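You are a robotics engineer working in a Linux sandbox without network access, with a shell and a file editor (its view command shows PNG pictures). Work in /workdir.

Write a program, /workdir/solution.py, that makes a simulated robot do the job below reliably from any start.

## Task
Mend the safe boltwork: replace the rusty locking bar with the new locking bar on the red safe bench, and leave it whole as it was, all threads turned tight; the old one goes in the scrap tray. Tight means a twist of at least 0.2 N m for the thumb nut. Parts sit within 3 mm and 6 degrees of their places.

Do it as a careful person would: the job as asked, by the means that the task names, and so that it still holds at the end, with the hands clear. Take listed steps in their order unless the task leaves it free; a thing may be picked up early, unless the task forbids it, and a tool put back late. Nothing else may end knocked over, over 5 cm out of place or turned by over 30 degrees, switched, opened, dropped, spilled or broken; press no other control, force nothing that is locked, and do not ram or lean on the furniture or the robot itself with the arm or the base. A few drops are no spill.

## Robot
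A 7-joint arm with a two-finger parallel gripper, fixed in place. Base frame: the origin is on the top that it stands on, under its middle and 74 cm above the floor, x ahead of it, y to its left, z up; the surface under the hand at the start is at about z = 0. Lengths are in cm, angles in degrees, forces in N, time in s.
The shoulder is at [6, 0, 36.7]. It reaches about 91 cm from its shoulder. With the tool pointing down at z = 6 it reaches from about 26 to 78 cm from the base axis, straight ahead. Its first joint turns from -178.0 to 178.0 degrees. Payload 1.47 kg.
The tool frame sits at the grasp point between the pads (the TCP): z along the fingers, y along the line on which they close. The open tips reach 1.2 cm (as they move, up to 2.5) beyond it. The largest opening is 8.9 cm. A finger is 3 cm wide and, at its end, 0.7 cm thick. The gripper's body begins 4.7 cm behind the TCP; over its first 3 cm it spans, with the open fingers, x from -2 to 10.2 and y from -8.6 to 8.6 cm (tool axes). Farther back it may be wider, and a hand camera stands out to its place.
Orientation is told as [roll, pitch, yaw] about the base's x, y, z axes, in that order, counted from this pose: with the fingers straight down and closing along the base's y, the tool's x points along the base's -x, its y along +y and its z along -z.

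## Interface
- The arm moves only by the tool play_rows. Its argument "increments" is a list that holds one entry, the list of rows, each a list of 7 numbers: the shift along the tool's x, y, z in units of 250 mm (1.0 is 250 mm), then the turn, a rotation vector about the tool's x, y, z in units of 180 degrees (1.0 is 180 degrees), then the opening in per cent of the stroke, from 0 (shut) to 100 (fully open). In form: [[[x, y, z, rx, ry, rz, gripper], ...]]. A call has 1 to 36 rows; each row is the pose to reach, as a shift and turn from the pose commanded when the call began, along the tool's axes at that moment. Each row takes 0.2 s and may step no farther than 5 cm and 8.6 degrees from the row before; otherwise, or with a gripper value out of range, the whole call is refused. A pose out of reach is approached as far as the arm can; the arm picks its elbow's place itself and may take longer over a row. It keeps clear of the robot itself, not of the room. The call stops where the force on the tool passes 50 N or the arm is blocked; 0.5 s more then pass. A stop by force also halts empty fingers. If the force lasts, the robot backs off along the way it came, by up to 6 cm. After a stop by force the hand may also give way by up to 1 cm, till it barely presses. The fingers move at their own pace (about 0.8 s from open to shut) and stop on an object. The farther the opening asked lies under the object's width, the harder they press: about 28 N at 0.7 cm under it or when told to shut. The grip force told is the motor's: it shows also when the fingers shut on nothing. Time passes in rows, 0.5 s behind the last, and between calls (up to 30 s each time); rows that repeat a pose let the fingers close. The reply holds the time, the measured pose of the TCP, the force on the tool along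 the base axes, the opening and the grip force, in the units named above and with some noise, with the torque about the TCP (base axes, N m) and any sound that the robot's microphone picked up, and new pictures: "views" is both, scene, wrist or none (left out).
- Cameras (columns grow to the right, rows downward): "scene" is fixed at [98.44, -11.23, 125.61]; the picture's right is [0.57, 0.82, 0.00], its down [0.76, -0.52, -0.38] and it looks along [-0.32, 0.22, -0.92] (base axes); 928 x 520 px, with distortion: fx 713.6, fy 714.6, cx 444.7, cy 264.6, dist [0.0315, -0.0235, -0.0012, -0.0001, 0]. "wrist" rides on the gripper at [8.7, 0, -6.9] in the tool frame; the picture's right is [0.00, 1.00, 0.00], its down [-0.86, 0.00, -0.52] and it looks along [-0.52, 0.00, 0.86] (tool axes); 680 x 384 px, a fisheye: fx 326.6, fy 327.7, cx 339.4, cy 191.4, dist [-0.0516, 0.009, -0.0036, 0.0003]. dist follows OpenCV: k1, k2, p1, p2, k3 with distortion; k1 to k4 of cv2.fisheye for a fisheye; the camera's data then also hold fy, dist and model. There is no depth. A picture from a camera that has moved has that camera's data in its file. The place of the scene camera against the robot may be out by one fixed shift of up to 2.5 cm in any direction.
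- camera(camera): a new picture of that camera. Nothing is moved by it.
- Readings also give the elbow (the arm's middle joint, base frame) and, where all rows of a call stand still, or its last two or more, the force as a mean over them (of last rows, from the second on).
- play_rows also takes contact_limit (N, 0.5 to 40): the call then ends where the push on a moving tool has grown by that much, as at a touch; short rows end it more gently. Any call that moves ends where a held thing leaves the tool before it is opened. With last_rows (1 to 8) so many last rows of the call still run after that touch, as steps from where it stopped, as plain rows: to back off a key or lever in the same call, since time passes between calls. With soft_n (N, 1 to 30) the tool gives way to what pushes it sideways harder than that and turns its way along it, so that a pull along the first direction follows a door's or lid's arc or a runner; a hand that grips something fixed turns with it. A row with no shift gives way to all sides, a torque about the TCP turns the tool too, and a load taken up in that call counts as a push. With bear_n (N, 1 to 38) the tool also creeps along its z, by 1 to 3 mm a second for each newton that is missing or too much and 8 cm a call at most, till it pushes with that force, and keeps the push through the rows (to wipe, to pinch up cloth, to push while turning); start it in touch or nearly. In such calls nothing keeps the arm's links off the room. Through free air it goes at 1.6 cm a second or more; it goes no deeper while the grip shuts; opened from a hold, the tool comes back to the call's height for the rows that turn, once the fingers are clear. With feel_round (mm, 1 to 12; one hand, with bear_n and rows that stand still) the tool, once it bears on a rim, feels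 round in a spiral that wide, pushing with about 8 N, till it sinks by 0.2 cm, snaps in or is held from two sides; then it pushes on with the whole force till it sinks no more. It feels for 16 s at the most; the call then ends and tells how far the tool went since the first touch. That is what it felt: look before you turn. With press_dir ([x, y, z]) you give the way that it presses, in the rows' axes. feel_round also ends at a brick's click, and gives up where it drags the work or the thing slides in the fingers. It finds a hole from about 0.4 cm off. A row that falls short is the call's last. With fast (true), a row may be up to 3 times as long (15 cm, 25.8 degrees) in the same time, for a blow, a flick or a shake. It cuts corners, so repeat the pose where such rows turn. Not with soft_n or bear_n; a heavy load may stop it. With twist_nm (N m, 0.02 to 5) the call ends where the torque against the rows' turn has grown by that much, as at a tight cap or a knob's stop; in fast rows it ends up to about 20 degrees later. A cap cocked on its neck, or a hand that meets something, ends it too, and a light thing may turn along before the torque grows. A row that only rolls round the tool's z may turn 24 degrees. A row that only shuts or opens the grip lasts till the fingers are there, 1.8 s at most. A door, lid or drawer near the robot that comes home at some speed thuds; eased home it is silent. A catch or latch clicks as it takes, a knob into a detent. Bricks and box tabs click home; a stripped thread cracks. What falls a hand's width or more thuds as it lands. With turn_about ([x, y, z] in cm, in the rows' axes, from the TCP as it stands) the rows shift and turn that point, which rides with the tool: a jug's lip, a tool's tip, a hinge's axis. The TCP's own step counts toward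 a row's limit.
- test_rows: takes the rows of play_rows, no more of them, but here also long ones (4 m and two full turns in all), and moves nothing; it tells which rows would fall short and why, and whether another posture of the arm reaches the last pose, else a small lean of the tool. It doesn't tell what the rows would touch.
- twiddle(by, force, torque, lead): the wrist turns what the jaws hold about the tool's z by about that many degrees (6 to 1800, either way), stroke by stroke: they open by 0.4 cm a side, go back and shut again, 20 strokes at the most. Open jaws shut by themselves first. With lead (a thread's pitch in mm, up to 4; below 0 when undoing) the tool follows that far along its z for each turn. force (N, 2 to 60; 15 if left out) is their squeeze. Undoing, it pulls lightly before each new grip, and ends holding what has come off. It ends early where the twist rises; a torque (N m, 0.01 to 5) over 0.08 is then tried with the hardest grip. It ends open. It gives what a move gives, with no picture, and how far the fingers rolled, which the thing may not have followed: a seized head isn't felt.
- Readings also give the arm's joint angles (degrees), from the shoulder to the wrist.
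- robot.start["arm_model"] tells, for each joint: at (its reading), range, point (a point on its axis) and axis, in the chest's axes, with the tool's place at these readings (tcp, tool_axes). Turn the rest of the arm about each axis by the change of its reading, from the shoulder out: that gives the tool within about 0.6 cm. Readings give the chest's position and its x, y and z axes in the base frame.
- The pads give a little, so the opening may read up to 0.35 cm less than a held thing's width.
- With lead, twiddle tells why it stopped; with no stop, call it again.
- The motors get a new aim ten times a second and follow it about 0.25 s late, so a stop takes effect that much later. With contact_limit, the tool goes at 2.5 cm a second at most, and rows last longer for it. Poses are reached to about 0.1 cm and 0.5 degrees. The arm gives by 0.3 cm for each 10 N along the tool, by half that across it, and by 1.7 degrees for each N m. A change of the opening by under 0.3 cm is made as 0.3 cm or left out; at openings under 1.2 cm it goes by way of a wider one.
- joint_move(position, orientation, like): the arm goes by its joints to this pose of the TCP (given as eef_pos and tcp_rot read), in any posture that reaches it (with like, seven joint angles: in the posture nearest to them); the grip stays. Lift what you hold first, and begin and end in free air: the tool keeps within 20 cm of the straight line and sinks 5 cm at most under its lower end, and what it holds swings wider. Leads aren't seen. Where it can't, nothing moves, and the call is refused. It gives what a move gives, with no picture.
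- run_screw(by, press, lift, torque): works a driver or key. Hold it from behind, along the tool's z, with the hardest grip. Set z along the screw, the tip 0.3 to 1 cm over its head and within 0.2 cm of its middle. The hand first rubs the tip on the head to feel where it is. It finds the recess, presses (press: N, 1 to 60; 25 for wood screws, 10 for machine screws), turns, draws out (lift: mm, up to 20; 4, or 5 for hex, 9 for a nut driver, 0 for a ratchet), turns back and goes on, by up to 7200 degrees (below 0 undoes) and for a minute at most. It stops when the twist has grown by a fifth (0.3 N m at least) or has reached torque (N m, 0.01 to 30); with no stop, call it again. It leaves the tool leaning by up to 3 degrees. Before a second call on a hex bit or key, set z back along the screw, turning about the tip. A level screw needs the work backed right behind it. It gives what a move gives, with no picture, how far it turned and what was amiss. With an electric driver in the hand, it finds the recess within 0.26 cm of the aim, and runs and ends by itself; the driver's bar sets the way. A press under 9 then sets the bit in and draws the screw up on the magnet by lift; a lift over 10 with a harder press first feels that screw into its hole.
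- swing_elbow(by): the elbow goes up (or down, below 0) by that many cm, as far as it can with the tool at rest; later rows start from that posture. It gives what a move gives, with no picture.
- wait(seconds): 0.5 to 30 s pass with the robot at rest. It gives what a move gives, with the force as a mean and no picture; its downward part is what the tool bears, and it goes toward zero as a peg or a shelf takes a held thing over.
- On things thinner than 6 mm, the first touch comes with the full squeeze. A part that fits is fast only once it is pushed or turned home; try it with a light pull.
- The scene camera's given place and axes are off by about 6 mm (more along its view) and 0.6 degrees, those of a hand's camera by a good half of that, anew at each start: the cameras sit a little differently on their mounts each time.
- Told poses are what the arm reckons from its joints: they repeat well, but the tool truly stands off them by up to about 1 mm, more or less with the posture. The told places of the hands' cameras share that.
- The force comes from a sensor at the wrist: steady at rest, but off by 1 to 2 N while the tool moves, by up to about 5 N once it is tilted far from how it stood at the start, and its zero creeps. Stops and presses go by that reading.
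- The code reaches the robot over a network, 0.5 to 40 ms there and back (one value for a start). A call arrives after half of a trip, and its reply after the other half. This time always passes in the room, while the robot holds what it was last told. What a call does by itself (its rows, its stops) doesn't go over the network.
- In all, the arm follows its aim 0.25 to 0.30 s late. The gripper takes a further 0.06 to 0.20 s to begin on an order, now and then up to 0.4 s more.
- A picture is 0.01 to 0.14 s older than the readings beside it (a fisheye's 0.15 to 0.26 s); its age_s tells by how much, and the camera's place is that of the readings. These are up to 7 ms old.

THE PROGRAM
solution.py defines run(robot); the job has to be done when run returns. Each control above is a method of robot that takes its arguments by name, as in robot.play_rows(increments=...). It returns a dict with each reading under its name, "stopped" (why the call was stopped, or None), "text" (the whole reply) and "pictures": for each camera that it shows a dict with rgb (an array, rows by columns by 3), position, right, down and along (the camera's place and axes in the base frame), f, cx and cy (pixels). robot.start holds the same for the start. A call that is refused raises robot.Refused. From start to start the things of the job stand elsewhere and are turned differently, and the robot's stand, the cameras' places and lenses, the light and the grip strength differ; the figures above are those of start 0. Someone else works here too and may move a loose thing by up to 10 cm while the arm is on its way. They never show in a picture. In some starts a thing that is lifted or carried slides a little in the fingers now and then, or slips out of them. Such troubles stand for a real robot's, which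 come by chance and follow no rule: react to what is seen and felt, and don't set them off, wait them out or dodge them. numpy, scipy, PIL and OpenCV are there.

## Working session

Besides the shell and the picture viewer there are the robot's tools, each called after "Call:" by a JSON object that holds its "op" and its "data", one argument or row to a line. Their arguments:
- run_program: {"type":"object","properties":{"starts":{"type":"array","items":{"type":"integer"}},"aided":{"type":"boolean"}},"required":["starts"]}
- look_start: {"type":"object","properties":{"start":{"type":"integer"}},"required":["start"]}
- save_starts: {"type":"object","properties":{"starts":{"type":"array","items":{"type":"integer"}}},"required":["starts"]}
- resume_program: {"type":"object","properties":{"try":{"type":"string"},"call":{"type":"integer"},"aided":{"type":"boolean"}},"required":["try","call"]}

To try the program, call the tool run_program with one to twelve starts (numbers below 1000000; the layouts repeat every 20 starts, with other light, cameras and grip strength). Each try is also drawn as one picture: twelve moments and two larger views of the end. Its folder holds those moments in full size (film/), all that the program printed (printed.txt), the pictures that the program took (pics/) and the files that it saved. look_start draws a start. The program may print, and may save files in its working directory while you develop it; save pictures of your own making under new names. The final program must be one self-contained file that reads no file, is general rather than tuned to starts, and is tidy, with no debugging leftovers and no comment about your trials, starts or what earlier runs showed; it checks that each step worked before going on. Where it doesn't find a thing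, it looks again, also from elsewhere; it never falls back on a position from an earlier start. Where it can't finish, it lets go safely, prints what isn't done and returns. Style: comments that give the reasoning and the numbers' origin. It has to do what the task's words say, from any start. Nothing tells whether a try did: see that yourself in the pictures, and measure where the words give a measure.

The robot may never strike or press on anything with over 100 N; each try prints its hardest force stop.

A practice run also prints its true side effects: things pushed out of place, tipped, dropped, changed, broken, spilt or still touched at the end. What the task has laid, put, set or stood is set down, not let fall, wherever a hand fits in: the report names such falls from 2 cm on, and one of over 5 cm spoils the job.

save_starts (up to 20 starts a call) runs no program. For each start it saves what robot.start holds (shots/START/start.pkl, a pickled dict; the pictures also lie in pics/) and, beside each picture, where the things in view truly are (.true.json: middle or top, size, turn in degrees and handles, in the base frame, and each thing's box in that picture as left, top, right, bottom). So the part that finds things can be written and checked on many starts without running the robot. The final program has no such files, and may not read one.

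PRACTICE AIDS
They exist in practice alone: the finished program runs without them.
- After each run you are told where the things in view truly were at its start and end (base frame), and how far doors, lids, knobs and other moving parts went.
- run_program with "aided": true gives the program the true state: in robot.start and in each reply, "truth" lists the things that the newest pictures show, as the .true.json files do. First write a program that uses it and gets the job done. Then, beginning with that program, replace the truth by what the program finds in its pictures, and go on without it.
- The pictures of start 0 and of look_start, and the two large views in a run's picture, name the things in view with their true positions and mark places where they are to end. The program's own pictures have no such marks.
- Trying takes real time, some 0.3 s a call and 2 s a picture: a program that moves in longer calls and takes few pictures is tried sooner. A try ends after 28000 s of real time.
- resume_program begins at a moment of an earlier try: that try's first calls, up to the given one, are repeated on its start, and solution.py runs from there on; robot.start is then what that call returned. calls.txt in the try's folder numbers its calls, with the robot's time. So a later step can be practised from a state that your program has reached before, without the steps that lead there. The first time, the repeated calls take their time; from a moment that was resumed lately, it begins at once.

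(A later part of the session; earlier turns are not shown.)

```bash
cd /workdir && ls && ls src tmp runs | head -150 && wc -l src/*.py
```

```text
pics
runs
shots
solution.py
src
start0
tmp
runs:
002_start0
003_start0
004_start0
005_start0
005_start1
005_start2
005_start3
005_start4
005_start5
005_start6
005_start7
005_start8
005_start9
006_start10
006_start12
006_start15
006_start16
006_start17
006_start18
007_start22
008_start22
009_start26
009_start29
009_start32
009_start36
009_start37
009_start38
010_start20
010_start21
010_start25
010_start26
010_start27
010_start29
010_start30
010_start33
010_start35
010_start36
010_start37
010_start38
011_start25

src:
a_geometry.py
b_vision.py
c_hand.py
d_planning.py
e_handling.py
f_job.py

tmp:
base0.py
base1.py
base2.py
build.sh
cal.pk
cal0.pk
calls.py
col.py
data.py
dev.py
e1.py
e2.py
e3.py
e4.py
ed.py
geo.py
hand.pk
lib.py
m.png
m2.png
mkhand.py
mont.py
o1
o2
pk.py
replay.py
scene0.png
scene12.png
scene16.png
scene4.png
scene8.png
src_010
t1.py
t10.py
t11.py
t12.py
t13.py
t14.py
t15.py
t16.py
t17.py
t2.py
t3.py
t4.py
t5.py
t6.py
t7.py
t8.py
t9.py
tab.py
wrist0.png
wrist12.png
wrist16.png
wrist4.png
wrist8.png
  252 src/a_geometry.py
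  331 src/b_vision.py
  193 src/c_hand.py
  363 src/d_planning.py
  226 src/e_handling.py
  234 src/f_job.py
 1599 total
```

```bash
cd /workdir && cat src/a_geometry.py src/b_vision.py
```

```text
"""Mend the safe boltwork: exchange the rusty locking bar for the new one.

The leaflet builds the boltwork up as bars, bolt carrier, guide strap, thumb
nuts.  So nuts, strap and carrier come off and are parked on the bench, the
rusty bar goes to the scrap tray, and the new bar and the parked parts go in.

Every part is found in the hand camera's pictures just before it is gripped,
measured again between the fingers before it is fitted, and looked at once
more after it has been let go.

Units are cm, degrees, N and N m.  A pose is a 4 x 4 matrix.  The case frame
has its origin on the bench under the middle of the guide strap, x along the
bars toward their tips and z up.
"""
import collections
import copy
import functools
import itertools

import cv2
import numpy as np
from scipy.spatial.transform import Rotation

# ------------------------------------------------------------------ poses

UP = np.array([0.0, 0.0, 1.0])
inv = np.linalg.inv
norm = np.linalg.norm


def pose(position=(0, 0, 0), rotvec=(0, 0, 0)):
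    result = np.eye(4)
    result[:3, :3] = cv2.Rodrigues(np.radians(np.asarray(rotvec, float)))[0]
    result[:3, 3] = position
    return result


def shift(x=0.0, y=0.0, z=0.0):
    return pose((x, y, z))


def turn(x=0.0, y=0.0, z=0.0):
    return pose(rotvec=(x, y, z))


def apply(frame, points):
    return np.asarray(points, float) @ frame[:3, :3].T + frame[:3, 3]


def moved_to(frame, position):
    result = frame.copy()
    result[:3, 3] = position
    return result


def at_height(frame, z):
    return moved_to(frame, (frame[0, 3], frame[1, 3], z))


def rotvec_of(frame):
    return Rotation.from_matrix(frame[:3, :3]).as_rotvec(degrees=True)


def yaw_of(frame):
    return np.degrees(np.arctan2(frame[1, 0], frame[0, 0]))


def tilt_of(frame):
    """The angle between a frame's z axis and the vertical."""
    return np.degrees(np.arccos(np.clip(frame[2, 2], -1, 1)))


def wrap(angle):
    return (angle + 180) % 360 - 180


def ramp(value, low, high):
    return np.clip((value - low) / (high - low), 0, 1)


class Trouble(Exception):
    """A step has not worked; the message says what was seen or felt."""


# ----------------------------------------------------------------- shapes


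def circle(radius, x=0.0, y=0.0, sides=24):
    angles = np.arange(sides) * 2 * np.pi / sides
    return np.c_[x + radius * np.cos(angles), y + radius * np.sin(angles)]


def polygon(corners, step=0.35):
    """An outline in short pieces, since the fisheye bends long edges."""
    corners = np.array(corners, float)
    return np.vstack([np.linspace(a, b, int(np.ceil(norm(b - a) / step)), endpoint=False)
                      for a, b in zip(corners, np.roll(corners, -1, 0))])


def rectangle(x0, x1, y0, y1, step=0.35):
    return polygon([(x0, y0), (x1, y0), (x1, y1), (x0, y1)], step)


class Solid:
    """A body made of prisms, as far as needed to draw it and trace its outline."""

    def __init__(self, colour=None, figure=None, level=0.0):
        self.colour = colour
        self.figure, self.level = figure, level  # its outline from above, and at what height
        self.points = np.zeros((0, 3))
        self.normals = np.zeros((0, 3))
        self.centres = np.zeros((0, 3))
        self.edges = np.zeros((0, 4), int)  # from, to, own face, face beyond
        self.caps = []                      # the faces that close a prism's ends
        self.patches = []                   # (loops, face of each) that never overlap

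    def prism(self, outline, levels, holes=(), frame=np.eye(4), scales=None):
        """Adds an anticlockwise outline drawn out through the given heights."""
        scales = np.ones(len(levels)) if scales is None else scales
        owner, tops, bottoms = {}, [], []

        def face(loops):
            corners = self.points[loops[0]]
            normal = np.cross(corners, np.roll(corners, -1, 0)).sum(0)
            index = len(self.normals)
            self.normals = np.vstack([self.normals, normal / norm(normal)])
            self.centres = np.vstack([self.centres, corners.mean(0)])
            for loop in loops:
                owner.update({edge: index for edge in zip(loop, np.roll(loop, -1))})
            return index

        for ring in [outline] + [hole[::-1] for hole in holes]:
            grid = len(self.points) + np.arange(len(levels) * len(ring)).reshape(len(levels), -1)
            layers = [np.c_[ring * s, np.full(len(ring), z)] for z, s in zip(levels, scales)]
            self.points = np.vstack([self.points, apply(frame, np.vstack(layers))])
            after = np.roll(grid, -1, 1)
            quads = np.stack([grid[:-1], after[:-1], after[1:], grid[1:]], -1).reshape(-1, 4)
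            self.patches.append((quads, [face([quad]) for quad in quads]))
            tops.append(grid[-1])
            bottoms.append(grid[0, ::-1])
        for loops in (tops, bottoms):
            self.caps.append(face(loops))
            self.patches.append((loops, self.caps[-1:] * len(loops)))
        self.edges = np.vstack([self.edges, [(a, b, f, owner[b, a]) for (a, b), f in owner.items()]])
        return self

    def box(self, x0, x1, y0, y1, z0, z1, step=2.0):
        levels = np.linspace(z0, z1, int(np.ceil((z1 - z0) / step)) + 1)
        return self.prism(rectangle(x0, x1, y0, y1, step), levels)

    def shown(self, eye):
        """Which faces show the body's colour to a camera at this place."""
        rays = self.centres - eye[:3, 3]
        rays /= norm(rays, axis=1, keepdims=True)
        facing = np.sum(rays * self.normals, 1)
        return facing < 0, rays - 2 * facing[:, None] * self.normals


# The parts' sizes were measured in rectified pictures of the hand camera.
# Nut and plates have their origin in their lower face, the carrier's at its
# middle hole; a bar has it on its axis, halfway from the head to the tip.
NUT_RADIUS, NUT_HEIGHT, NUT_MIDDLE, PLATE = 1.28, 1.6, 1.0, 0.7
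STUDS_Y = (-2.5, 2.5)
BAR_HALF, PIN_X = 5.4, -4.4
TRAY_HALF, TRAY_RIM, TRAY_FLOOR, TRAY_WALL = (8.0, 5.0), 2.4, 0.4, 0.4

TEE = polygon([(1.1, -6.2), (1.1, 6.2), (-1.1, 6.2), (-1.1, 1), (-6.2, 1), (-6.2, -1), (-1.1, -1), (-1.1, -6.2)])
OBLONG = rectangle(-1.1, 1.1, -7.2, 7.2)
RIM = rectangle(-TRAY_HALF[0], TRAY_HALF[0], -TRAY_HALF[1], TRAY_HALF[1], 0.6)

NUT = Solid("brass", circle(NUT_RADIUS), NUT_HEIGHT).prism(
    circle(NUT_RADIUS, sides=36), [0.42, 0.8, 1.2, NUT_HEIGHT], [circle(0.41)]).prism(circle(0.7, sides=12), [0, 0.42])
STRAP = Solid("blue", OBLONG, PLATE).prism(OBLONG, [0, PLATE], [circle(0.5, y=y) for y in STUDS_Y])
CARRIER = Solid("brass", TEE, PLATE).prism(
    TEE, [0, PLATE], [circle(0.52, x, y) for x, y in [(0, -5), (0, 0), (0, 5), (-5.2, 0)]])
TRAY = Solid("red", RIM, TRAY_RIM / 2).prism(RIM, np.linspace(0, TRAY_RIM, 5))


def bar_solid(colour):
    """Square head, round shank with a chamfered tip, and the pin on the head."""
    levels = np.r_[np.linspace(PIN_X + 1, BAR_HALF - 0.3, 15), BAR_HALF]
    bar = Solid(colour, rectangle(-BAR_HALF, BAR_HALF, -0.7, 0.7), 0.6)
    bar.box(-BAR_HALF, PIN_X + 1, -1, 1, -1, 1, 0.25)
    bar.prism(circle(1.0, sides=40), levels, frame=turn(y=90), scales=[1] * 15 + [0.8])
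    return bar.prism(circle(0.4, PIN_X, sides=16), np.linspace(1, 2.3, 6))


NEW_BAR, RUSTY_BAR = bar_solid("steel"), bar_solid("rust")

# Where the parts sit in the case frame.
NUT_SEATS = [shift(0, y, 8.0) for y in STUDS_Y]
STRAP_SEAT = shift(0, 0, 7.3)
CARRIER_SEAT = shift(-7.6, 0, 7.2)
BAR_SEAT = shift(-3.2, 0, 6.2)


def both_sides(x0, x1, y0, y1, z0, z1):
    return [(x0, x1, y0, y1, z0, z1), (x0, x1, -y1, -y0, z0, z1)]


# What stays of the boltwork, as boxes (x0, x1, y0, y1, z0, z1) in the case frame.
CASE_FLOOR, CASE_TOP, PIN_TOP, STUD_TOP = 4.2, 9.6, 8.5, 9.3
CASE_SHELL = [
    (-26.0, 2.4, -9.0, 9.0, 3.3, CASE_FLOOR),         # door plate with its hinges
    *both_sides(-23.7, 1.1, 7.2, 7.8, 4.2, 6.9),      # side walls
    (-23.7, -23.2, -7.8, 7.8, 4.2, 6.9),              # rear wall
    *both_sides(-1.1, 1.1, 1.1, 3.9, 4.2, 7.3),       # front wall, slotted for the bars
    *both_sides(-1.1, 1.1, 6.1, 7.8, 4.2, 7.3),
    (-22.7, -17.8, -4.2, 4.2, 4.2, 7.2),              # lock
    *both_sides(-3.2, -0.6, 8.4, 10.5, 3.3, 5.7),     # clamps
    *both_sides(-22.2, -19.6, 8.4, 10.5, 3.3, 5.7),
    *both_sides(-3.9, 0.1, 6.0, 10.5, 0, 3.3),        # feet
    *both_sides(-22.9, -18.9, 6.0, 10.5, 0, 3.3),
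]
CASE_WORKS = [
    *both_sides(-8.6, 2.2, 4.0, 6.0, 5.7, 6.6),       # outer bars, roughly round
    *both_sides(-8.6, 2.2, 4.5, 5.5, 5.2, 7.2),
    *both_sides(-8.6, -6.6, 4.0, 6.0, 5.2, 7.2),      # their heads and pins
    *both_sides(-8.0, -7.2, 4.6, 5.4, 7.2, PIN_TOP),
    *both_sides(-0.4, 0.4, 2.1, 2.9, 7.3, STUD_TOP),  # studs
    *both_sides(-6.0, -5.4, 1.1, 7.2, 4.2, 5.6),      # notched rib
    (-8.7, -5.4, -6.2, 6.2, 4.2, 5.2),                # bed of the heads
    (-9.2, -8.7, -6.2, 6.2, 4.2, 6.4),                # stop behind the heads
    (-16.9, -11.9, -0.8, 0.8, 4.2, 7.2),              # crank disc and its pin
    (-16.5, -12.3, -2.3, 2.3, 4.2, 7.2),
    (-13.2, -12.4, -0.4, 0.4, 7.2, PIN_TOP),
]
BAR_REST = [
    (9.8, 21.7, -8.1, -4.0, 0, 0.4),                  # the fixture's board for a spare bar
    (10.6, 12.6, -7.1, -5.1, 0.4, 1.1),               # and its two blocks
    (19.4, 21.0, -7.0, -5.3, 0.4, 1.1),
]
CASE = Solid()
for extent in CASE_SHELL:
    CASE.box(*extent)
CRANK = Solid("brass").prism(circle(2.5, -14.4), [6.0, 7.2])

# One finger with its linkage, from the middle of the pad's front edge.
FINGER = Solid().prism(
    polygon([(0, 0), (7.4, 0), (7.4, 5.3), (6.5, 5.3), (4.3, 1.8), (3.9, 1.3), (1, 1.3), (1, 0.7), (0, 0.7)], 1.0),
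    [-1.55, 0, 1.55], frame=turn(y=90))


def off_case(points):
    """How far points, given in the case frame, lie beside the door plate and its feet."""
    return norm(np.maximum(0, np.maximum((-26, -10.5) - points[..., :2], points[..., :2] - (2.4, 10.5))), axis=-1)


def fingertip(width):
    """How far the tips reach past the TCP: 1.2 when open, swinging out on 5.5 cm links."""
    return np.sqrt(5.5 ** 2 - (width / 2 - 0.89) ** 2) - 3.0


# ----------------------------------------------------------------- seeing


class View:
    """One picture with its camera; `hidden` marks pixels that tell nothing."""

    # Log of red and of blue over green for the bench's wood under neutral light.
    WOOD = np.array([0.175, -0.305])

    def __init__(self, picture, wood=WOOD, correction=np.eye(4)):
        self.picture, self.wood = picture, wood
        self.rgb = np.asarray(picture["rgb"], np.float32)
        self.told = np.eye(4)
        self.told[:3] = np.array([picture[k] for k in ("right", "down", "along", "position")], float).T
        self.camera = self.told @ correction
        self.colours = {}
        rows, columns = np.indices(self.rgb.shape[:2])
        # The fisheye's image circle is as wide as its picture.
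        outside = np.hypot(columns - picture["cx"], rows - picture["cy"]) > picture["cx"] - 6
        self.hidden = outside & (picture.get("model") == "fisheye")

    def pixels(self, local):
        """Columns and rows of points given in the camera's axes (OpenCV's lens models)."""
        lens = self.picture
        k = lens.get("dist", np.zeros(5))
        x, y, z = local[..., 0], local[..., 1], local[..., 2]
        if lens.get("model") == "fisheye":
            radius = np.hypot(x, y) + 1e-9
            angle = np.minimum(np.arctan2(radius, z), 1.9)
            scale = angle * np.polyval([k[3], k[2], k[1], k[0], 1], angle ** 2) / radius
            u, v = x * scale, y * scale
        else:
            x, y = (np.clip(c / np.maximum(z, 1e-3), -1, 1) for c in (x, y))
            r2 = x * x + y * y
            scale = np.polyval([k[4], k[1], k[0], 1], r2)
            u = x * scale + 2 * k[2] * x * y + k[3] * (r2 + 2 * x * x)
            v = y * scale + k[2] * (r2 + 2 * y * y) + 2 * k[3] * x * y
        return np.stack([lens["cx"] + lens["f"] * u, lens["cy"] + lens.get("fy", lens["f"]) * v], -1)

    def project(self, points):
        return self.pixels(apply(inv(self.camera), points))

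    def chroma(self):
        smooth = np.log(cv2.GaussianBlur(self.rgb, (0, 0), 0.7) + 4)  # 4 tames the grain in the dark
        return smooth[..., [0, 2]] - smooth[..., [1]]

    def bench_chroma(self):
        """The wood's chroma as this camera shows it: the median of what is near the expected one."""
        chroma, wood = self.chroma()[~self.hidden], self.WOOD
        for radius in (0.2, 0.12, 0.08):
            near = chroma[norm(chroma - wood, axis=1) < radius]
            wood = np.median(near, 0) if len(near) else wood
        return wood

    def colour(self, name):
        """How much each pixel looks like a material, from 0 to 1.

        Against the wood, which cancels the camera's cast, the (red, blue)
        chromas are: strap (-.45, .68), brass (.05, -.38), rust (.32, .01),
        tray (.62, .25), steel and paper (-.13, .22).
        """
        if not self.colours:
            red, blue = np.moveaxis(self.chroma() - np.float32(self.wood), -1, 0)
            lit = ramp(self.rgb.max(-1), 22, 38)
            self.colours.update({
                "blue": ramp(blue - red, 0.55, 0.95) * ramp(blue, 0.3, 0.5),
                "brass": ramp(-blue, 0.08, 0.26) * lit,
                "rust": ramp(red, 0.08, 0.24) * ramp(blue, 0.2, 0.1) * ramp(blue, -0.25, -0.12),
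                "red": ramp(red + blue, 0.35, 0.6) * ramp(red, 0.15, 0.3),
                "steel": ramp(blue - red, 0.07, 0.27) * ramp(blue - red, 0.8, 0.6) * ramp(red, -0.32, -0.24),
                "wood": ramp(np.hypot(red, blue), 0.2, 0.12) * lit,
            })
        return self.colours[name]

    def faces(self, solid, place):
        """The faces that show a solid's colour.  Polished steel is grey only
        where it mirrors what is above; elsewhere it takes the bench's colour."""
        facing, mirrored = solid.shown(inv(place) @ self.camera)
        if solid.colour == "steel":
            return facing & (mirrored @ place[2, :3] > 0.05)
        return facing

    def mask(self, solid, place, grow=0):
        shown = self.faces(solid, place)
        corners = np.round(self.project(apply(place, solid.points)) * 16).astype(np.int32)
        mask = np.zeros(self.hidden.shape, np.uint8)
        for loops, faces in solid.patches:
            drawn = [corners[loops[i]] for i in np.flatnonzero(shown[faces])]
            if drawn:
                cv2.fillPoly(mask, drawn, 1, shift=4)
        return cv2.dilate(mask, np.ones((2 * grow + 1,) * 2, np.uint8)) > 0

    def behind(self, solid, place, grow=2):
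        """The same view, less what this solid covers."""
        view = copy.copy(self)
        view.hidden = self.hidden | self.mask(solid, place, grow)
        return view


def sample(image, pixels, border=0.0):
    pixels = np.asarray(pixels, np.float32)
    grid = pixels if pixels.ndim == 3 else pixels[None]
    values = cv2.remap(np.asarray(image, np.float32), grid, None, cv2.INTER_LINEAR,
                       borderMode=cv2.BORDER_CONSTANT, borderValue=border)
    return values if pixels.ndim == 3 else values[0]


def match_outline(view, solid, place, reach):
    """Looks up to `reach` pixels to either side of a solid's edges for the true ones.

    Returns points of the solid, the edge's normal at each, and where the
    edge was found along that normal.
    """
    shown = view.faces(solid, place)
    own, beyond = shown[solid.edges[:, 2]], shown[solid.edges[:, 3]]
    # The rim of a nut's or plate's top may differ from the side below it in
    # shade only; such edges join in once the fit is close.
    rims = np.isin(solid.edges[:, 2], solid.caps) & (reach <= 4) & (solid.colour in ("brass", "blue"))
    used = own & (rims | ~beyond)
    edges, rims = solid.edges[used], rims[used]
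    if not len(edges):
        return np.zeros((0, 3)), np.zeros((0, 2)), np.zeros(0)
    points = solid.points[edges[:, :2]].mean(1)
    ends = view.project(apply(place, solid.points[edges[:, :2]]))
    along = ends[:, 1] - ends[:, 0]
    normals = np.c_[-along[:, 1], along[:, 0]] / (norm(along, axis=1, keepdims=True) + 1e-9)
    middles = view.project(apply(place, points))

    def profile(image, offsets, border=0.0):
        return sample(image, middles[:, None] + offsets[..., None] * normals[:, None], border)

    within = profile(view.mask(solid, place), np.array([2.0]))[:, 0] > 0.5
    rims &= within
    # The colour's fall over 2 px on either side, in half-pixel steps; nearer falls count more.
    offsets = np.arange(-reach - 2, reach + 2.1, 0.5)
    fall = cv2.filter2D(profile(view.colour(solid.colour), offsets), -1,
                        np.float32([[1, 1, 1, 1, 0, -1, -1, -1, -1]]) / 4)[:, 4:-4]
    raw = profile(view.rgb, offsets)
    fall[rims] = norm(raw[rims, 2:-6] - raw[rims, 6:-2], axis=-1) / 50
    fall *= profile(view.hidden, offsets[4:-4], 1.0) < 0.01
    best = np.argmax(fall * np.exp(-0.5 * (offsets[4:-4] / reach) ** 2), 1)
    found = offsets[4:-4][best]
    good = (fall[np.arange(len(best)), best] > 0.25) & (np.abs(found) < reach)
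    good &= (rims | ~within) & (sample(view.hidden, middles, 1.0) < 0.01)

    # Colour ratios pull an edge toward its darker side, so the last word goes
    # to the place where the raw pixels are halfway between the two sides.
    raw = profile(view.rgb, found[:, None] + np.arange(-2.5, 2.6, 0.5))
    contrast = raw[:, :1] - raw[:, -1:]
    inside = np.sum((raw - raw[:, -1:]) * contrast, -1) / (np.sum(contrast ** 2, -1) + 1)
    found = found + 0.5 * np.clip(inside, 0, 1).sum(1) - 2.75
    return points[good], normals[good], (np.sum(middles * normals, 1) + found)[good]


def fit_outlines(scene, spread, reaches):
    """Robust least squares of outlines onto edges, with a shrinking search.

    scene(x) lists (view, its camera, solid, its place) for the parameters x,
    which are expected to be zero, give or take `spread`.
    """
    spread = np.asarray(spread, float)
    x = np.zeros(len(spread))
    for reach in reaches:
        matches = []
        for view, camera, solid, place in scene(x):
            view.camera = camera
            matches.append(match_outline(view, solid, place, reach))

        def misses(at):
            return np.concatenate([
                np.sum(view.pixels(apply(inv(camera) @ place, points)) * normals, 1) - found
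                for (view, camera, _, place), (points, normals, found) in zip(scene(at), matches)])

        miss = misses(x)
        slopes = np.stack([(misses(x + 0.01 * step) - miss) / 0.01 for step in np.diag(spread)], 1)
        change = np.zeros(len(x))
        for _ in range(6):
            # Cauchy weights; neighbouring points err alike, so each counts as good to 2 px only.
            weights = 0.25 / (1 + ((miss + slopes @ change) / (0.3 * reach)) ** 2)
            change = -np.linalg.solve((slopes.T * weights) @ slopes + np.eye(len(x)),
                                      (slopes.T * weights) @ miss + x / spread)
        x = x + change * spread
    return x


def fit_pose(views, solid, guess, spread, reaches=(8, 6, 4, 3, 2), axes=np.eye(4)):
    """Refines a solid's pose.  `spread` says how far it may have shifted along
    and turned about the given axes, the turns being about its own origin."""
    pivot = moved_to(axes, guess[:3, 3])

    def place(x):
        return pivot @ pose(x[:3], x[3:]) @ inv(pivot) @ guess

    return place(fit_outlines(lambda x: [(v, v.camera, solid, place(x)) for v in views], spread, reaches))


def likeness(views, solid, place):
    """The share of a solid's colour inside its outline less that just outside: 1 at best."""
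    inner, outer = [], []
    for view in views:
        colour, body = view.colour(solid.colour), view.mask(solid, place)
        inner.append(colour[body & ~view.hidden])
        outer.append(colour[view.mask(solid, place, 4) & ~body & ~view.hidden])
    inner, outer = np.concatenate(inner), np.concatenate(outer)
    return float(inner.mean() - outer.mean()) if min(len(inner), len(outer)) > 30 else 0.0


def edge_strength(view, solid, places):
    """How well a solid's edges fall on a picture's, whatever the colours, at each of many similar places.

    A right place scores 0.35 to 0.55, a wrong one 0.2 to 0.3.
    """
    facing, _ = solid.shown(inv(places[len(places) // 2]) @ view.camera)
    own, beyond = solid.edges[:, 2:].T
    crease = (np.sum(solid.normals[own] * solid.normals[beyond], 1) < 0.9) & (own < beyond)
    corners = solid.points[solid.edges[facing[own] & (crease | ~facing[beyond]), :2]]
    ends = view.pixels(np.float32([apply(place, corners.reshape(-1, 3)) for place in inv(view.camera) @ places]))
    middles, along = (ends[:, 1::2] + ends[:, ::2]) / 2, ends[:, 1::2] - ends[:, ::2]
    along *= 1.2 / (norm(along, axis=-1, keepdims=True) + 1e-9)  # edges are blurred over some 2 px
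    image = np.log(cv2.GaussianBlur(view.rgb, (0, 0), 0.8) + 15)
    across, lengthwise = (norm(sample(image, middles + step) - sample(image, middles - step), axis=-1)
                          for step in (along[..., ::-1] * (-1, 1), along))
    contrast = np.maximum(across - lengthwise, 0)
    hidden = sample(view.hidden, middles, 1.0)
    return np.mean((1 - hidden) * contrast / (contrast + 0.15) + hidden * 0.2, 1)


class Plan:
    """A level rectangle in some frame, onto which views are rectified."""

    def __init__(self, frame, x_range, y_range, cell):
        self.frame, self.cell = frame, cell
        self.xs, self.ys = np.arange(*x_range, cell), np.arange(*y_range, cell)
        self.grid = np.stack(np.meshgrid(self.xs, self.ys), -1)

    def layers(self, views, colours, z):
        """Each colour's mean over the views that show a cell, and whether any does."""
        points = apply(self.frame, np.dstack([self.grid, np.full(self.grid.shape[:2], z)]))
        sums, count = np.zeros((len(colours),) + points.shape[:2], np.float32), 0
        for view in views:
            pixels = view.project(points)
            seen = sample(view.hidden, pixels, 1.0) < 0.01
            sums += [sample(view.colour(name), pixels) * seen for name in colours]
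            count = count + seen
        return np.float32(sums / np.maximum(count, 1)), count > 0

    def stencil(self, outlines, yaw, border):
        """The outlines filled, or else a border so wide round them, as a kernel that takes a mean."""
        half = int((norm(np.vstack(outlines), axis=1).max() + border) / self.cell) + 1
        image = np.zeros((2 * half + 1,) * 2, np.uint8)
        for outline in outlines:
            corners = outline @ turn(z=yaw)[:2, :2].T / self.cell + half
            cv2.fillPoly(image, [np.round(corners * 16).astype(np.int32)], 1, shift=4)
        if border:
            image = (image == 0) & (self.distance_to(image > 0) <= border)
        return np.float32(image) / image.sum()

    def cells(self, points):
        return (apply(inv(self.frame), points)[..., :2] - self.grid[0, 0]) / self.cell

    def read(self, layer, points):
        return sample(layer, self.cells(points))

    def covered(self, points):
        """The cells under the points' hull."""
        image = np.zeros(self.grid.shape[:2], np.uint8)
        return cv2.fillConvexPoly(image, cv2.convexHull(np.int32(np.round(self.cells(points)))), 1) > 0

    def distance_to(self, cells):
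        return cv2.distanceTransform(np.uint8(~cells), cv2.DIST_L2, 5) * self.cell

    def search(self, terms, yaws, count=1):
        """The best places for a pattern, as (score, pose), at least 3 cm apart.

        Each term is (layer, outlines, border, weight): the layer's mean under that stencil counts so much.
        """
        best = np.full(self.grid.shape[:2], -np.inf)
        best_yaw = np.zeros(best.shape)
        for yaw in yaws:
            score = sum(weight * cv2.filter2D(layer, -1, self.stencil(outlines, yaw, border))
                        for layer, outlines, border, weight in terms)
            best_yaw[score > best] = yaw
            best = np.maximum(best, score)
        found = []
        for _ in range(count):
            cell = np.unravel_index(np.argmax(best), best.shape)
            found.append((float(best[cell]), self.frame @ pose((*self.grid[cell], 0), (0, 0, best_yaw[cell]))))
            best[norm(self.grid - self.grid[cell], axis=-1) < 3] = -np.inf
        return found


def find_case(view):
    """The case's rough pose from the blue strap with the brass T behind it, or None."""
    plan = Plan(np.eye(4), (-60, 95), (-95, 95), 0.4)
    (blue, brass), _ = plan.layers([view], ["blue", "brass"], STRAP_SEAT[2, 3] + PLATE)
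    strap_ends = [rectangle(-0.8, 0.8, 4.2, 7), rectangle(-0.8, 0.8, -7, -4.2)]
    tee = [rectangle(-8.4, -6.8, -6, 6), rectangle(-16, -8, -0.8, 0.8)]
    gaps = [rectangle(-5.8, -2.5, -6, 6), rectangle(-16, -10, 3.5, 6), rectangle(-16, -10, -6, -3.5)]
    score, case = plan.search([(blue, strap_ends, 0, 0.5), (brass, tee, 0, 0.5), (blue + brass, gaps, 0, -1)],
                              range(0, 360, 5))[0]
    return case if score > 0.5 else None


def sightings(views, solid, plan, floor, count):
    """Rough poses, best first, at which a solid may lie flat on a floor at this height."""
    height = floor - solid.points[:, 2].min()
    (layer,), seen = plan.layers(views, [solid.colour], height + solid.level)
    layer[~seen] = 0.2  # what is hidden speaks neither for a place nor against it
    found = plan.search([(layer, [solid.figure], 0, 1), (layer, [solid.figure], 1.5, -1)],
                        [0] if solid is NUT else range(0, 360 if solid is CARRIER else 180, 6), count)
    return [(score, at_height(place, height)) for score, place in found if score > 0.2]


def calibrate(views, case):
    """Fits the case's pose and the hand camera's true place on its mount together.

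    The two can be told apart because the views are turned and tilted against each other.
    """
    seated = [(STRAP, STRAP_SEAT), (CARRIER, CARRIER_SEAT)] + [(NUT, seat) for seat in NUT_SEATS]

    def unpack(x):
        return case @ pose(x[:3], (0, 0, x[3])), pose(x[4:7], x[7:])

    def scene(x):
        frame, correction = unpack(x)
        return [(view, view.told @ correction, solid, frame @ seat) for view in views for solid, seat in seated]

    # The mount is said to be off by some 3.5 mm and 0.35 degrees.
    return unpack(fit_outlines(scene, [1, 1, 0.02, 3] + [0.4] * 3 + [0.5] * 3, (20, 14, 9, 6, 4, 3, 2, 2)))
```

```bash
cd /workdir && cat src/c_hand.py; cat src/d_planning.py | head -150
```

```text
# ----------------------------------------------------------------- moving

STROKE = 8.9
SHOULDER = np.array([6.0, 0.0, 36.7])
DOWN = turn(x=180)              # fingers down, the camera on the +x side
TRAVEL_HEIGHT = CASE_TOP + 2.0  # for the lowest point of hand and load
CARRYING_HEIGHT = 5.5           # beside the case; a bar's pin on the rest stands 4.4 high
TOUCH = 4.0                     # twice the force sensor's error while the tool moves


def bearing(position):
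    return np.degrees(np.arctan2(position[1] - SHOULDER[1], position[0] - SHOULDER[0]))


def tool_pose(position, swing, lean=(0, 0, 0)):
    """The tool with its camera swung round from the side away from the robot, then leant."""
    return pose(position, lean) @ turn(z=bearing(position) + swing) @ DOWN


def swing_and_lean(tool):
    axis = np.cross(-UP, tool[:3, 2])
    lean = axis / (norm(axis) + 1e-9) * np.degrees(np.arctan2(norm(axis), -tool[2, 2]))
    return wrap(yaw_of(pose(rotvec=-lean) @ tool) - bearing(tool[:3, 3])), lean


def reachable(tool):
    """By the arm's model the sixth joint lies 24.7 behind the TCP and 7.6 off the
    tool's axis, at most 64.9 from the shoulder; the seventh turns 175 either way,
    of which a leant tool uses up some."""
    wrist = apply(tool, (0, 0, -24.7)) - SHOULDER
    along = wrist @ tool[:3, 2]
    stretch = np.hypot(along, norm(wrist - along * tool[:3, 2]) - 7.6)
    swing, lean = swing_and_lean(tool)
    return 26 < stretch < 64.0 and abs(swing) < 168 - norm(lean) / 2


def viewpoint(point, swing, distance, pitch, aside):
    """The tool pose that shows a point mid-picture, or so far aside; leant only as far as reach demands."""
    outward = apply(turn(z=bearing(point)), (0, -1, 0))
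    in_view = shift(8.7 - 0.52 * distance, aside, -6.9 + 0.86 * distance)  # the camera's place and axis
    for angle in sorted(range(-40, 62, 2), key=abs):
        tool = tool_pose(point, swing, angle * outward) @ turn(y=pitch) @ inv(in_view)
        if reachable(tool):
            return tool
    raise Trouble("a place is out of the arm's reach")


def cloud(boxes, step):
    """Points that fill boxes, no farther apart than a step."""
    def ticks(low, high):
        return np.linspace(low, high, int(np.ceil((high - low) / step)) + 1)

    return np.array([point for box in boxes
                     for point in itertools.product(ticks(*box[:2]), ticks(*box[2:4]), ticks(*box[4:]))])


@functools.lru_cache(maxsize=None)
def hand_points(width):
    """The hand's bulk in the tool's axes, as traced in side views by the scene camera."""
    half, tip = width / 2, fingertip(width)
    fingers = (both_sides(-1.5, 1.5, half, half + 0.7, tip - 1, tip)
               + both_sides(-1.5, 1.5, half + 1.25, half + 1.25, tip - 4, tip - 1))
    knuckle = [np.interp(width, (0, 2, 3.4, STROKE), values)
               for values in ((5.2, 6.2, 6.9, 8.8), (-3.6, -4.2, -4.7, -6.9))]
    links = [(x, side * y, z) for y, z in np.linspace((half + 1.7, tip - 4.6), knuckle, 10)
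             for x in (-0.9, 0, 0.9) for side in (-1, 1)]
    body = [(-2.6, 2.6, -5.2, 5.2, -4.7, -4.7), (-5.6, -3.0, -1.7, 1.7, -12, -8.2),
            (3.0, 11.2, -1.3, 1.3, -10, -6.6), *both_sides(0, 0, knuckle[0], knuckle[0], -9, knuckle[1])]
    wrist = [(x, y, z) for x, y in circle(4.5, sides=12) for z in (-8, -11, -15, -20, -25)]
    return np.vstack([cloud(fingers, 0.5), links, cloud(body, 1.4), wrist])


class Hand:
    """The arm's controls in terms of poses.

    Rows count from the commanded pose but are worked out from the measured
    one, so each move also makes up for what the last one fell short by.
    """

    def __init__(self, robot):
        self.robot = robot
        self.reading = robot.start
        self.opening = min(self.width, STROKE)
        self.load = None
        self.wood, self.correction = View.WOOD, np.eye(4)

    @property
    def width(self):
        return self.reading["width"]

    @property
    def tool(self):
        told = Rotation.from_euler("xyz", self.reading["tcp_rot"], degrees=True)
        return pose(self.reading["eef_pos"], told.as_rotvec(degrees=True)) @ turn(y=180)

    @property
    def twisted(self):
        """Whether the shoulder has turned inside out, as it may when the upper arm passes the vertical."""
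        return abs(self.reading["joint angles"][2]) > 100

    def bulk(self):
        """Points of the hand and of what it holds, in the tool's axes."""
        points = hand_points(round(self.width, 1))
        return np.vstack([points, apply(self.load.held, self.load.points)]) if self.load else points

    def call(self, control, **arguments):
        """Runs one of the robot's controls and returns why it stopped, if it did."""
        try:
            self.reading = getattr(self.robot, control)(**arguments)
        except self.robot.Refused as refusal:
            raise Trouble(f"{control} was refused: {refusal}") from None
        part = self.load
        if part:
            part.place = self.tool @ part.held
            if self.width < 0.3:  # less than any part's thickness
                self.load = None
                raise Trouble(f"the {part.name} has left the fingers")
        return self.reading["stopped"] or ""

    def move(self, *targets, step=4.0, **options):
        """Goes from pose to pose in straight lines; two rows at rest let the arm, 0.3 s late, catch up."""
        path = [self.tool]
        for target in targets:
            start, change = path[-1], inv(path[-1]) @ target
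            count = int(max(norm(change[:3, 3]) / step, norm(rotvec_of(change)) / 7.5)) + 1
            path += [start @ pose(change[:3, 3] * share, rotvec_of(change) * share)
                     for share in np.arange(1, count + 1) / count]
        for first in range(1, len(path), 20):  # so many steps stay under a half turn
            changes = inv(self.tool) @ np.array(path[first:first + 20])
            rows = [np.r_[change[:3, 3] / 25, rotvec_of(change) / 180, 100 * self.opening / STROKE].tolist()
                    for change in changes]
            stopped = self.call("play_rows", increments=[rows + rows[-1:] * 2], **options)
            if stopped:
                return stopped
        return ""

    def reach(self, target, limit=TOUCH):
        """Goes in a straight line on which nothing should be met."""
        self.move(target, step=0.5, contact_limit=limit)
        if norm((self.tool - target)[:3, 3]) > 0.4:
            raise Trouble("the hand was stopped short of its aim")

    def touch_down(self, depth):
        """Sinks at 1 cm a second, which adds at most 8 N while a stop takes effect; tells if it touched."""
        return bool(self.move(shift(z=-depth) @ self.tool, step=0.2, contact_limit=TOUCH))

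    def jaws(self, opening):
        self.opening = min(opening, STROKE)
        if abs(self.opening - self.width) > 0.15:
            self.move(self.tool)

    def release(self, opening):
        self.load = None
        self.jaws(opening)

    def look(self):
        view = View(self.robot.camera(camera="wrist")["pictures"]["wrist"], self.wood, self.correction)
        for side in (0, 180):
            view = view.behind(FINGER, self.tool @ turn(z=side) @ shift(0, self.width / 2, fingertip(self.width)))
        return view

    def unfold(self, target):
        """Goes by the joints into the plain elbow-up posture."""
        told = Rotation.from_matrix((target @ turn(y=180))[:3, :3]).as_euler("xyz", degrees=True)
        posture = [float(bearing(target[:3, 3])), 10, 0, 100, 0, 80, float(-swing_and_lean(target)[0])]
        if self.call("joint_move", position=target[:3, 3].tolist(), orientation=told.tolist(), like=posture):
            raise Trouble("the arm was stopped while changing its posture")
        self.keep_elbow_up()

    def keep_elbow_up(self):
        """Left to itself the elbow wanders sideways, toward the leaflet and the first joint's stop."""
        ahead = bearing(apply(self.tool, (0, 0, -24.7)))
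        if abs(apply(turn(z=-ahead), self.reading["elbow"] - SHOULDER)[1]) > 5:
            self.call("swing_elbow", by=25)

    def cross(self, target, raised):
        """Goes to above the target, with each pose on the way lifted clear by `raised`.

        The swing is changed evenly, so the last joint never runs into its stop.
        """
        start, target = self.tool, raised(target)
        (swing, lean), (end_swing, end_lean) = swing_and_lean(start), swing_and_lean(target)
        last_joint = self.reading["joint angles"][6]
        swing = wrap(swing + last_joint) - last_joint
        turning = abs(end_swing - swing + wrap(bearing(target[:3, 3]) - bearing(start[:3, 3])))
        count = int(max(norm((target - start)[:3, 3]) / 3, (turning + norm(end_lean - lean)) / 7)) + 1
        states = np.linspace(np.r_[start[:3, 3], swing, lean], np.r_[target[:3, 3], end_swing, end_lean], count + 1)
        stopped = self.move(*[raised(tool_pose(state[:3], state[3], state[4:])) for state in states[1:]])
        if stopped or norm((self.tool - target)[:3, 3]) > 1.5:
            raise Trouble("the arm didn't get to where it was sent")
        self.keep_elbow_up()


# --------------------------------------------------------------- planning

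APPROACH = 3.5  # from so far back along the tool the fingertips clear anything loose on the bench
SURE, LIKELY = 0.7, 0.5  # likeness: a right fit scores 0.7 to 0.9, a chance match under 0.5


# One way for a part to rest: its pose in a level frame, which is called its
# stance; the headings to try when it is sought; and its grips in that frame.
Lie = collections.namedtuple("Lie", "pose yaws grips")


class Part:
    """A loose thing: its shape, how it may lie, upright first, and where it was last seen."""

    def __init__(self, name, solid, boxes, width, lies, seat=None):
        self.name, self.solid, self.boxes, self.width = name, solid, boxes, width
        self.points = cloud(boxes, 0.7)
        self.lies, self.lie = lies, lies[0]
        self.seat = self.place = seat
        self.gripped = self.held = None  # its pose in the tool's axes: as it was taken, and now

    @property
    def stance(self):
        return self.place @ inv(self.lie.pose)

    @property
    def upright(self):
        return self.lie is self.lies[0]

    def lowest(self, place):
        return apply(place, self.solid.points)[:, 2].min()


def pinches(spots, yaws, width, depths, rolls=(0,)):
    """Tool poses in a part's stance, as (cost, pose), cheapest first; the plainest grip costs nothing.

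    spots are (cost, point between the pads); the pads' lowest corner reaches a depth below that point.
    """
    grips = []
    pitches = (0, 10, -10, 20, -20, 30, -30, 38, -38, 46, -46)
    for (cost, spot), yaw, depth, pitch, roll in itertools.product(spots, yaws, depths, pitches, rolls):
        sine, cosine = np.sin(np.radians(abs(pitch))), np.cos(np.radians(pitch))
        # A pitched pad bears with its low corner, so that corner is brought toward the spot.
        bearing_length = min(3.0, depth / (sine + 1e-9))
        aside = 1.5 - bearing_length / 2
        beyond = (depth - (1.5 - aside) * sine) / cosine
        grips.append((cost + abs(pitch) / 15 + abs(roll) / 10 + 3 * (1 - depth / depths[0]),
                      shift(*spot) @ turn(z=yaw) @ turn(x=roll) @ turn(y=pitch) @ DOWN
                      @ shift(-np.sign(pitch) * aside, 0, beyond - fingertip(width))))
    return by_cost(grips)


def nut_lies():
    """Upright, on its side with its top toward +x, and upside down.

    A tipped nut is best taken with the hand leant by 38 degrees: set down with
    the hand leant the other way, it has made most of a quarter turn.
    """
    around = range(0, 360, 20)
    leant = np.sin(np.radians(38))
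    # Held 3 mm inside the middle of the pads' edge, it leaves their corners clear of the bench both ways.
    centred = [(0, shift(z=NUT_RADIUS) @ turn(y=38) @ turn(z=yaw) @ DOWN @ shift(z=0.3 - fingertip(2.5)))
               for yaw in (0, 180)]
    on_side = [(cost / 5 + 4 * abs(grip[0, 2] + leant), grip)
               for cost, grip in centred + pinches([(0, (0, 0, NUT_RADIUS))], (0, 180), 2.5, (0.9, 0.5))]
    on_head = [(cost / 5 + 4 * abs(norm(grip[:2, 2]) - leant), grip)
               for cost, grip in pinches([(0, (0, 0, 1.15))], around, 2.5, (1.0, 0.7))]
    return [Lie(np.eye(4), [0], pinches([(0, (0, 0, NUT_HEIGHT))], around, 2.6, (1.3, 0.8))),
            Lie(pose((-NUT_MIDDLE, 0, NUT_RADIUS), (0, 90, 0)), range(0, 360, 45), by_cost(on_side)),
            Lie(pose((0, 0, NUT_HEIGHT), (0, 180, 0)), [0], by_cost(on_head))]


def by_cost(options):
    return sorted(options, key=lambda option: option[0])


def cheapest(options, extra_cost):
    """The (total, choice) with the least cost of its own plus extra cost; options come cheapest first."""
    best = (np.inf, None)
    for cost, choice in options:
        if cost >= best[0]:
            break
        best = min(best, (cost + extra_cost(choice), choice), key=lambda pair: pair[0])
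    return best


class Bench:
    """What stands where, and which ways that leaves for the hand."""

    def __init__(self, case):
        self.case = case
        self.plan = Plan(case, (-45, 42), (-48, 45), 0.3)
        self.case_plan = Plan(case, (-26, 5), (-10, 10), 0.3)
        self.clutter = np.zeros(self.plan.grid.shape[:2], np.float32)
        self.seen = np.zeros(self.clutter.shape, bool)

        # Each part is best held over its centre of mass.  The plates' grips leave
        # the fingertips 1 mm over the bench; the carrier is held by its stem.
        nut = [(-1.3, 1.3, -0.6, 0.6, 0, NUT_HEIGHT), (-0.6, 0.6, -1.3, 1.3, 0, NUT_HEIGHT)]
        self.nuts = [Part("thumb nut", NUT, nut, 2.6, nut_lies(), case @ seat) for seat in NUT_SEATS]
        grips = pinches([(abs(y) / 2, (0, y, PLATE)) for y in range(-6, 7, 2)], (90, 270), 2.2, (0.6, 0.45))
        self.strap = Part("guide strap", STRAP, [(-1.1, 1.1, -7.2, 7.2, 0, PLATE)], 2.2,
                          [Lie(np.eye(4), [0], grips)], case @ STRAP_SEAT)
        by_stem = pinches([(0, (-2.9, 0, PLATE)), (1, (-4.7, 0, PLATE))], (0, 180), 2.0, (0.6, 0.45))
        by_arm = pinches([(2, (0, y, PLATE)) for y in (3, -3, 4.7, -4.7)], (90, 270), 2.2, (0.6, 0.45))
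        self.carrier = Part("bolt carrier", CARRIER, [(-1.1, 1.1, -6.2, 6.2, 0, PLATE), (-6.2, -1.1, -1, 1, 0, PLATE)],
                            2.1, [Lie(np.eye(4), [0], by_cost(by_stem + by_arm))], case @ CARRIER_SEAT)
        bar = [(-BAR_HALF, BAR_HALF, -1, 1, -1, 1), (PIN_X - 0.4, PIN_X + 0.4, -0.4, 0.4, 1, 2.3)]
        spots = [((x + 0.3) ** 2 / 4, (x, 0, 0)) for x in (-0.3, 0.5, -1.1, 1.7, -2.2, 3, -4, 4.4)]
        grips = pinches(spots, (0, 180), 2.0, (0.8, 0.6, 0.4), (0, 6, -6, 12, -12, 18, -18))
        lies = [Lie(turn(x=roll), (0, 180), grips) for roll in (0, 90, -90)]
        self.rusty_bar = Part("rusty locking bar", RUSTY_BAR, bar, 2.0, lies, case @ BAR_SEAT)
        self.new_bar = Part("new locking bar", NEW_BAR, bar, 2.0, lies, case @ BAR_SEAT)
        self.new_bar.place = None
        x, y = TRAY_HALF
        self.tray = Part("scrap tray", TRAY, [
            (-x, x, -y, y, 0, TRAY_FLOOR), *both_sides(-x, x, y - TRAY_WALL, y, 0, TRAY_RIM),
            (x - TRAY_WALL, x, -y, y, 0, TRAY_RIM), (-x, TRAY_WALL - x, -y, y, 0, TRAY_RIM)],
            0, [Lie(np.eye(4), [0], [])])
        self.parts = [*self.nuts, self.strap, self.carrier, self.rusty_bar, self.new_bar, self.tray]

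    def others(self, *parts):
        return [other for other in self.parts if other not in parts and other.place is not None]

    def on_case(self, place):
        """Nothing that lies on the bench or in the tray has its origin as high as the case's floor."""
        return place[2, 3] > CASE_FLOOR - 0.5

    def seated(self, part):
        """Within two thirds of the 3 mm and 6 degrees allowed; a nut may be turned any way."""
        error = inv(part.seat) @ part.place
        angle = tilt_of(error) if part.solid is NUT else norm(rotvec_of(error))
        return norm(error[:3, 3]) < 0.2 and angle < 4

    def on_stud(self, nut):
        offset = (inv(nut.seat) @ nut.place)[:3, 3]
        return nut.upright and norm(offset[:2]) < 0.4 and -0.4 < offset[2] < 1.0

    def over_slot(self, bar):
        """Whether a bar was last in or above the middle slot, with its weight behind the front wall."""
        return bar.place is not None and bool(np.all(np.abs((inv(bar.seat) @ bar.place)[:2, 3]) < (4.5, 1)))

    def in_tray(self, part):
        points = apply(inv(self.tray.place) @ part.place, part.points)
        return bool(np.all(np.abs(points[:, :2]) < TRAY_HALF)) and part.place[2, 3] < TRAY_FLOOR + 1.4

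    def refined(self, part, views, stance, lie):
        """The (likeness, pose) of a part lying so near a stance, leaving out what may cover it."""
```

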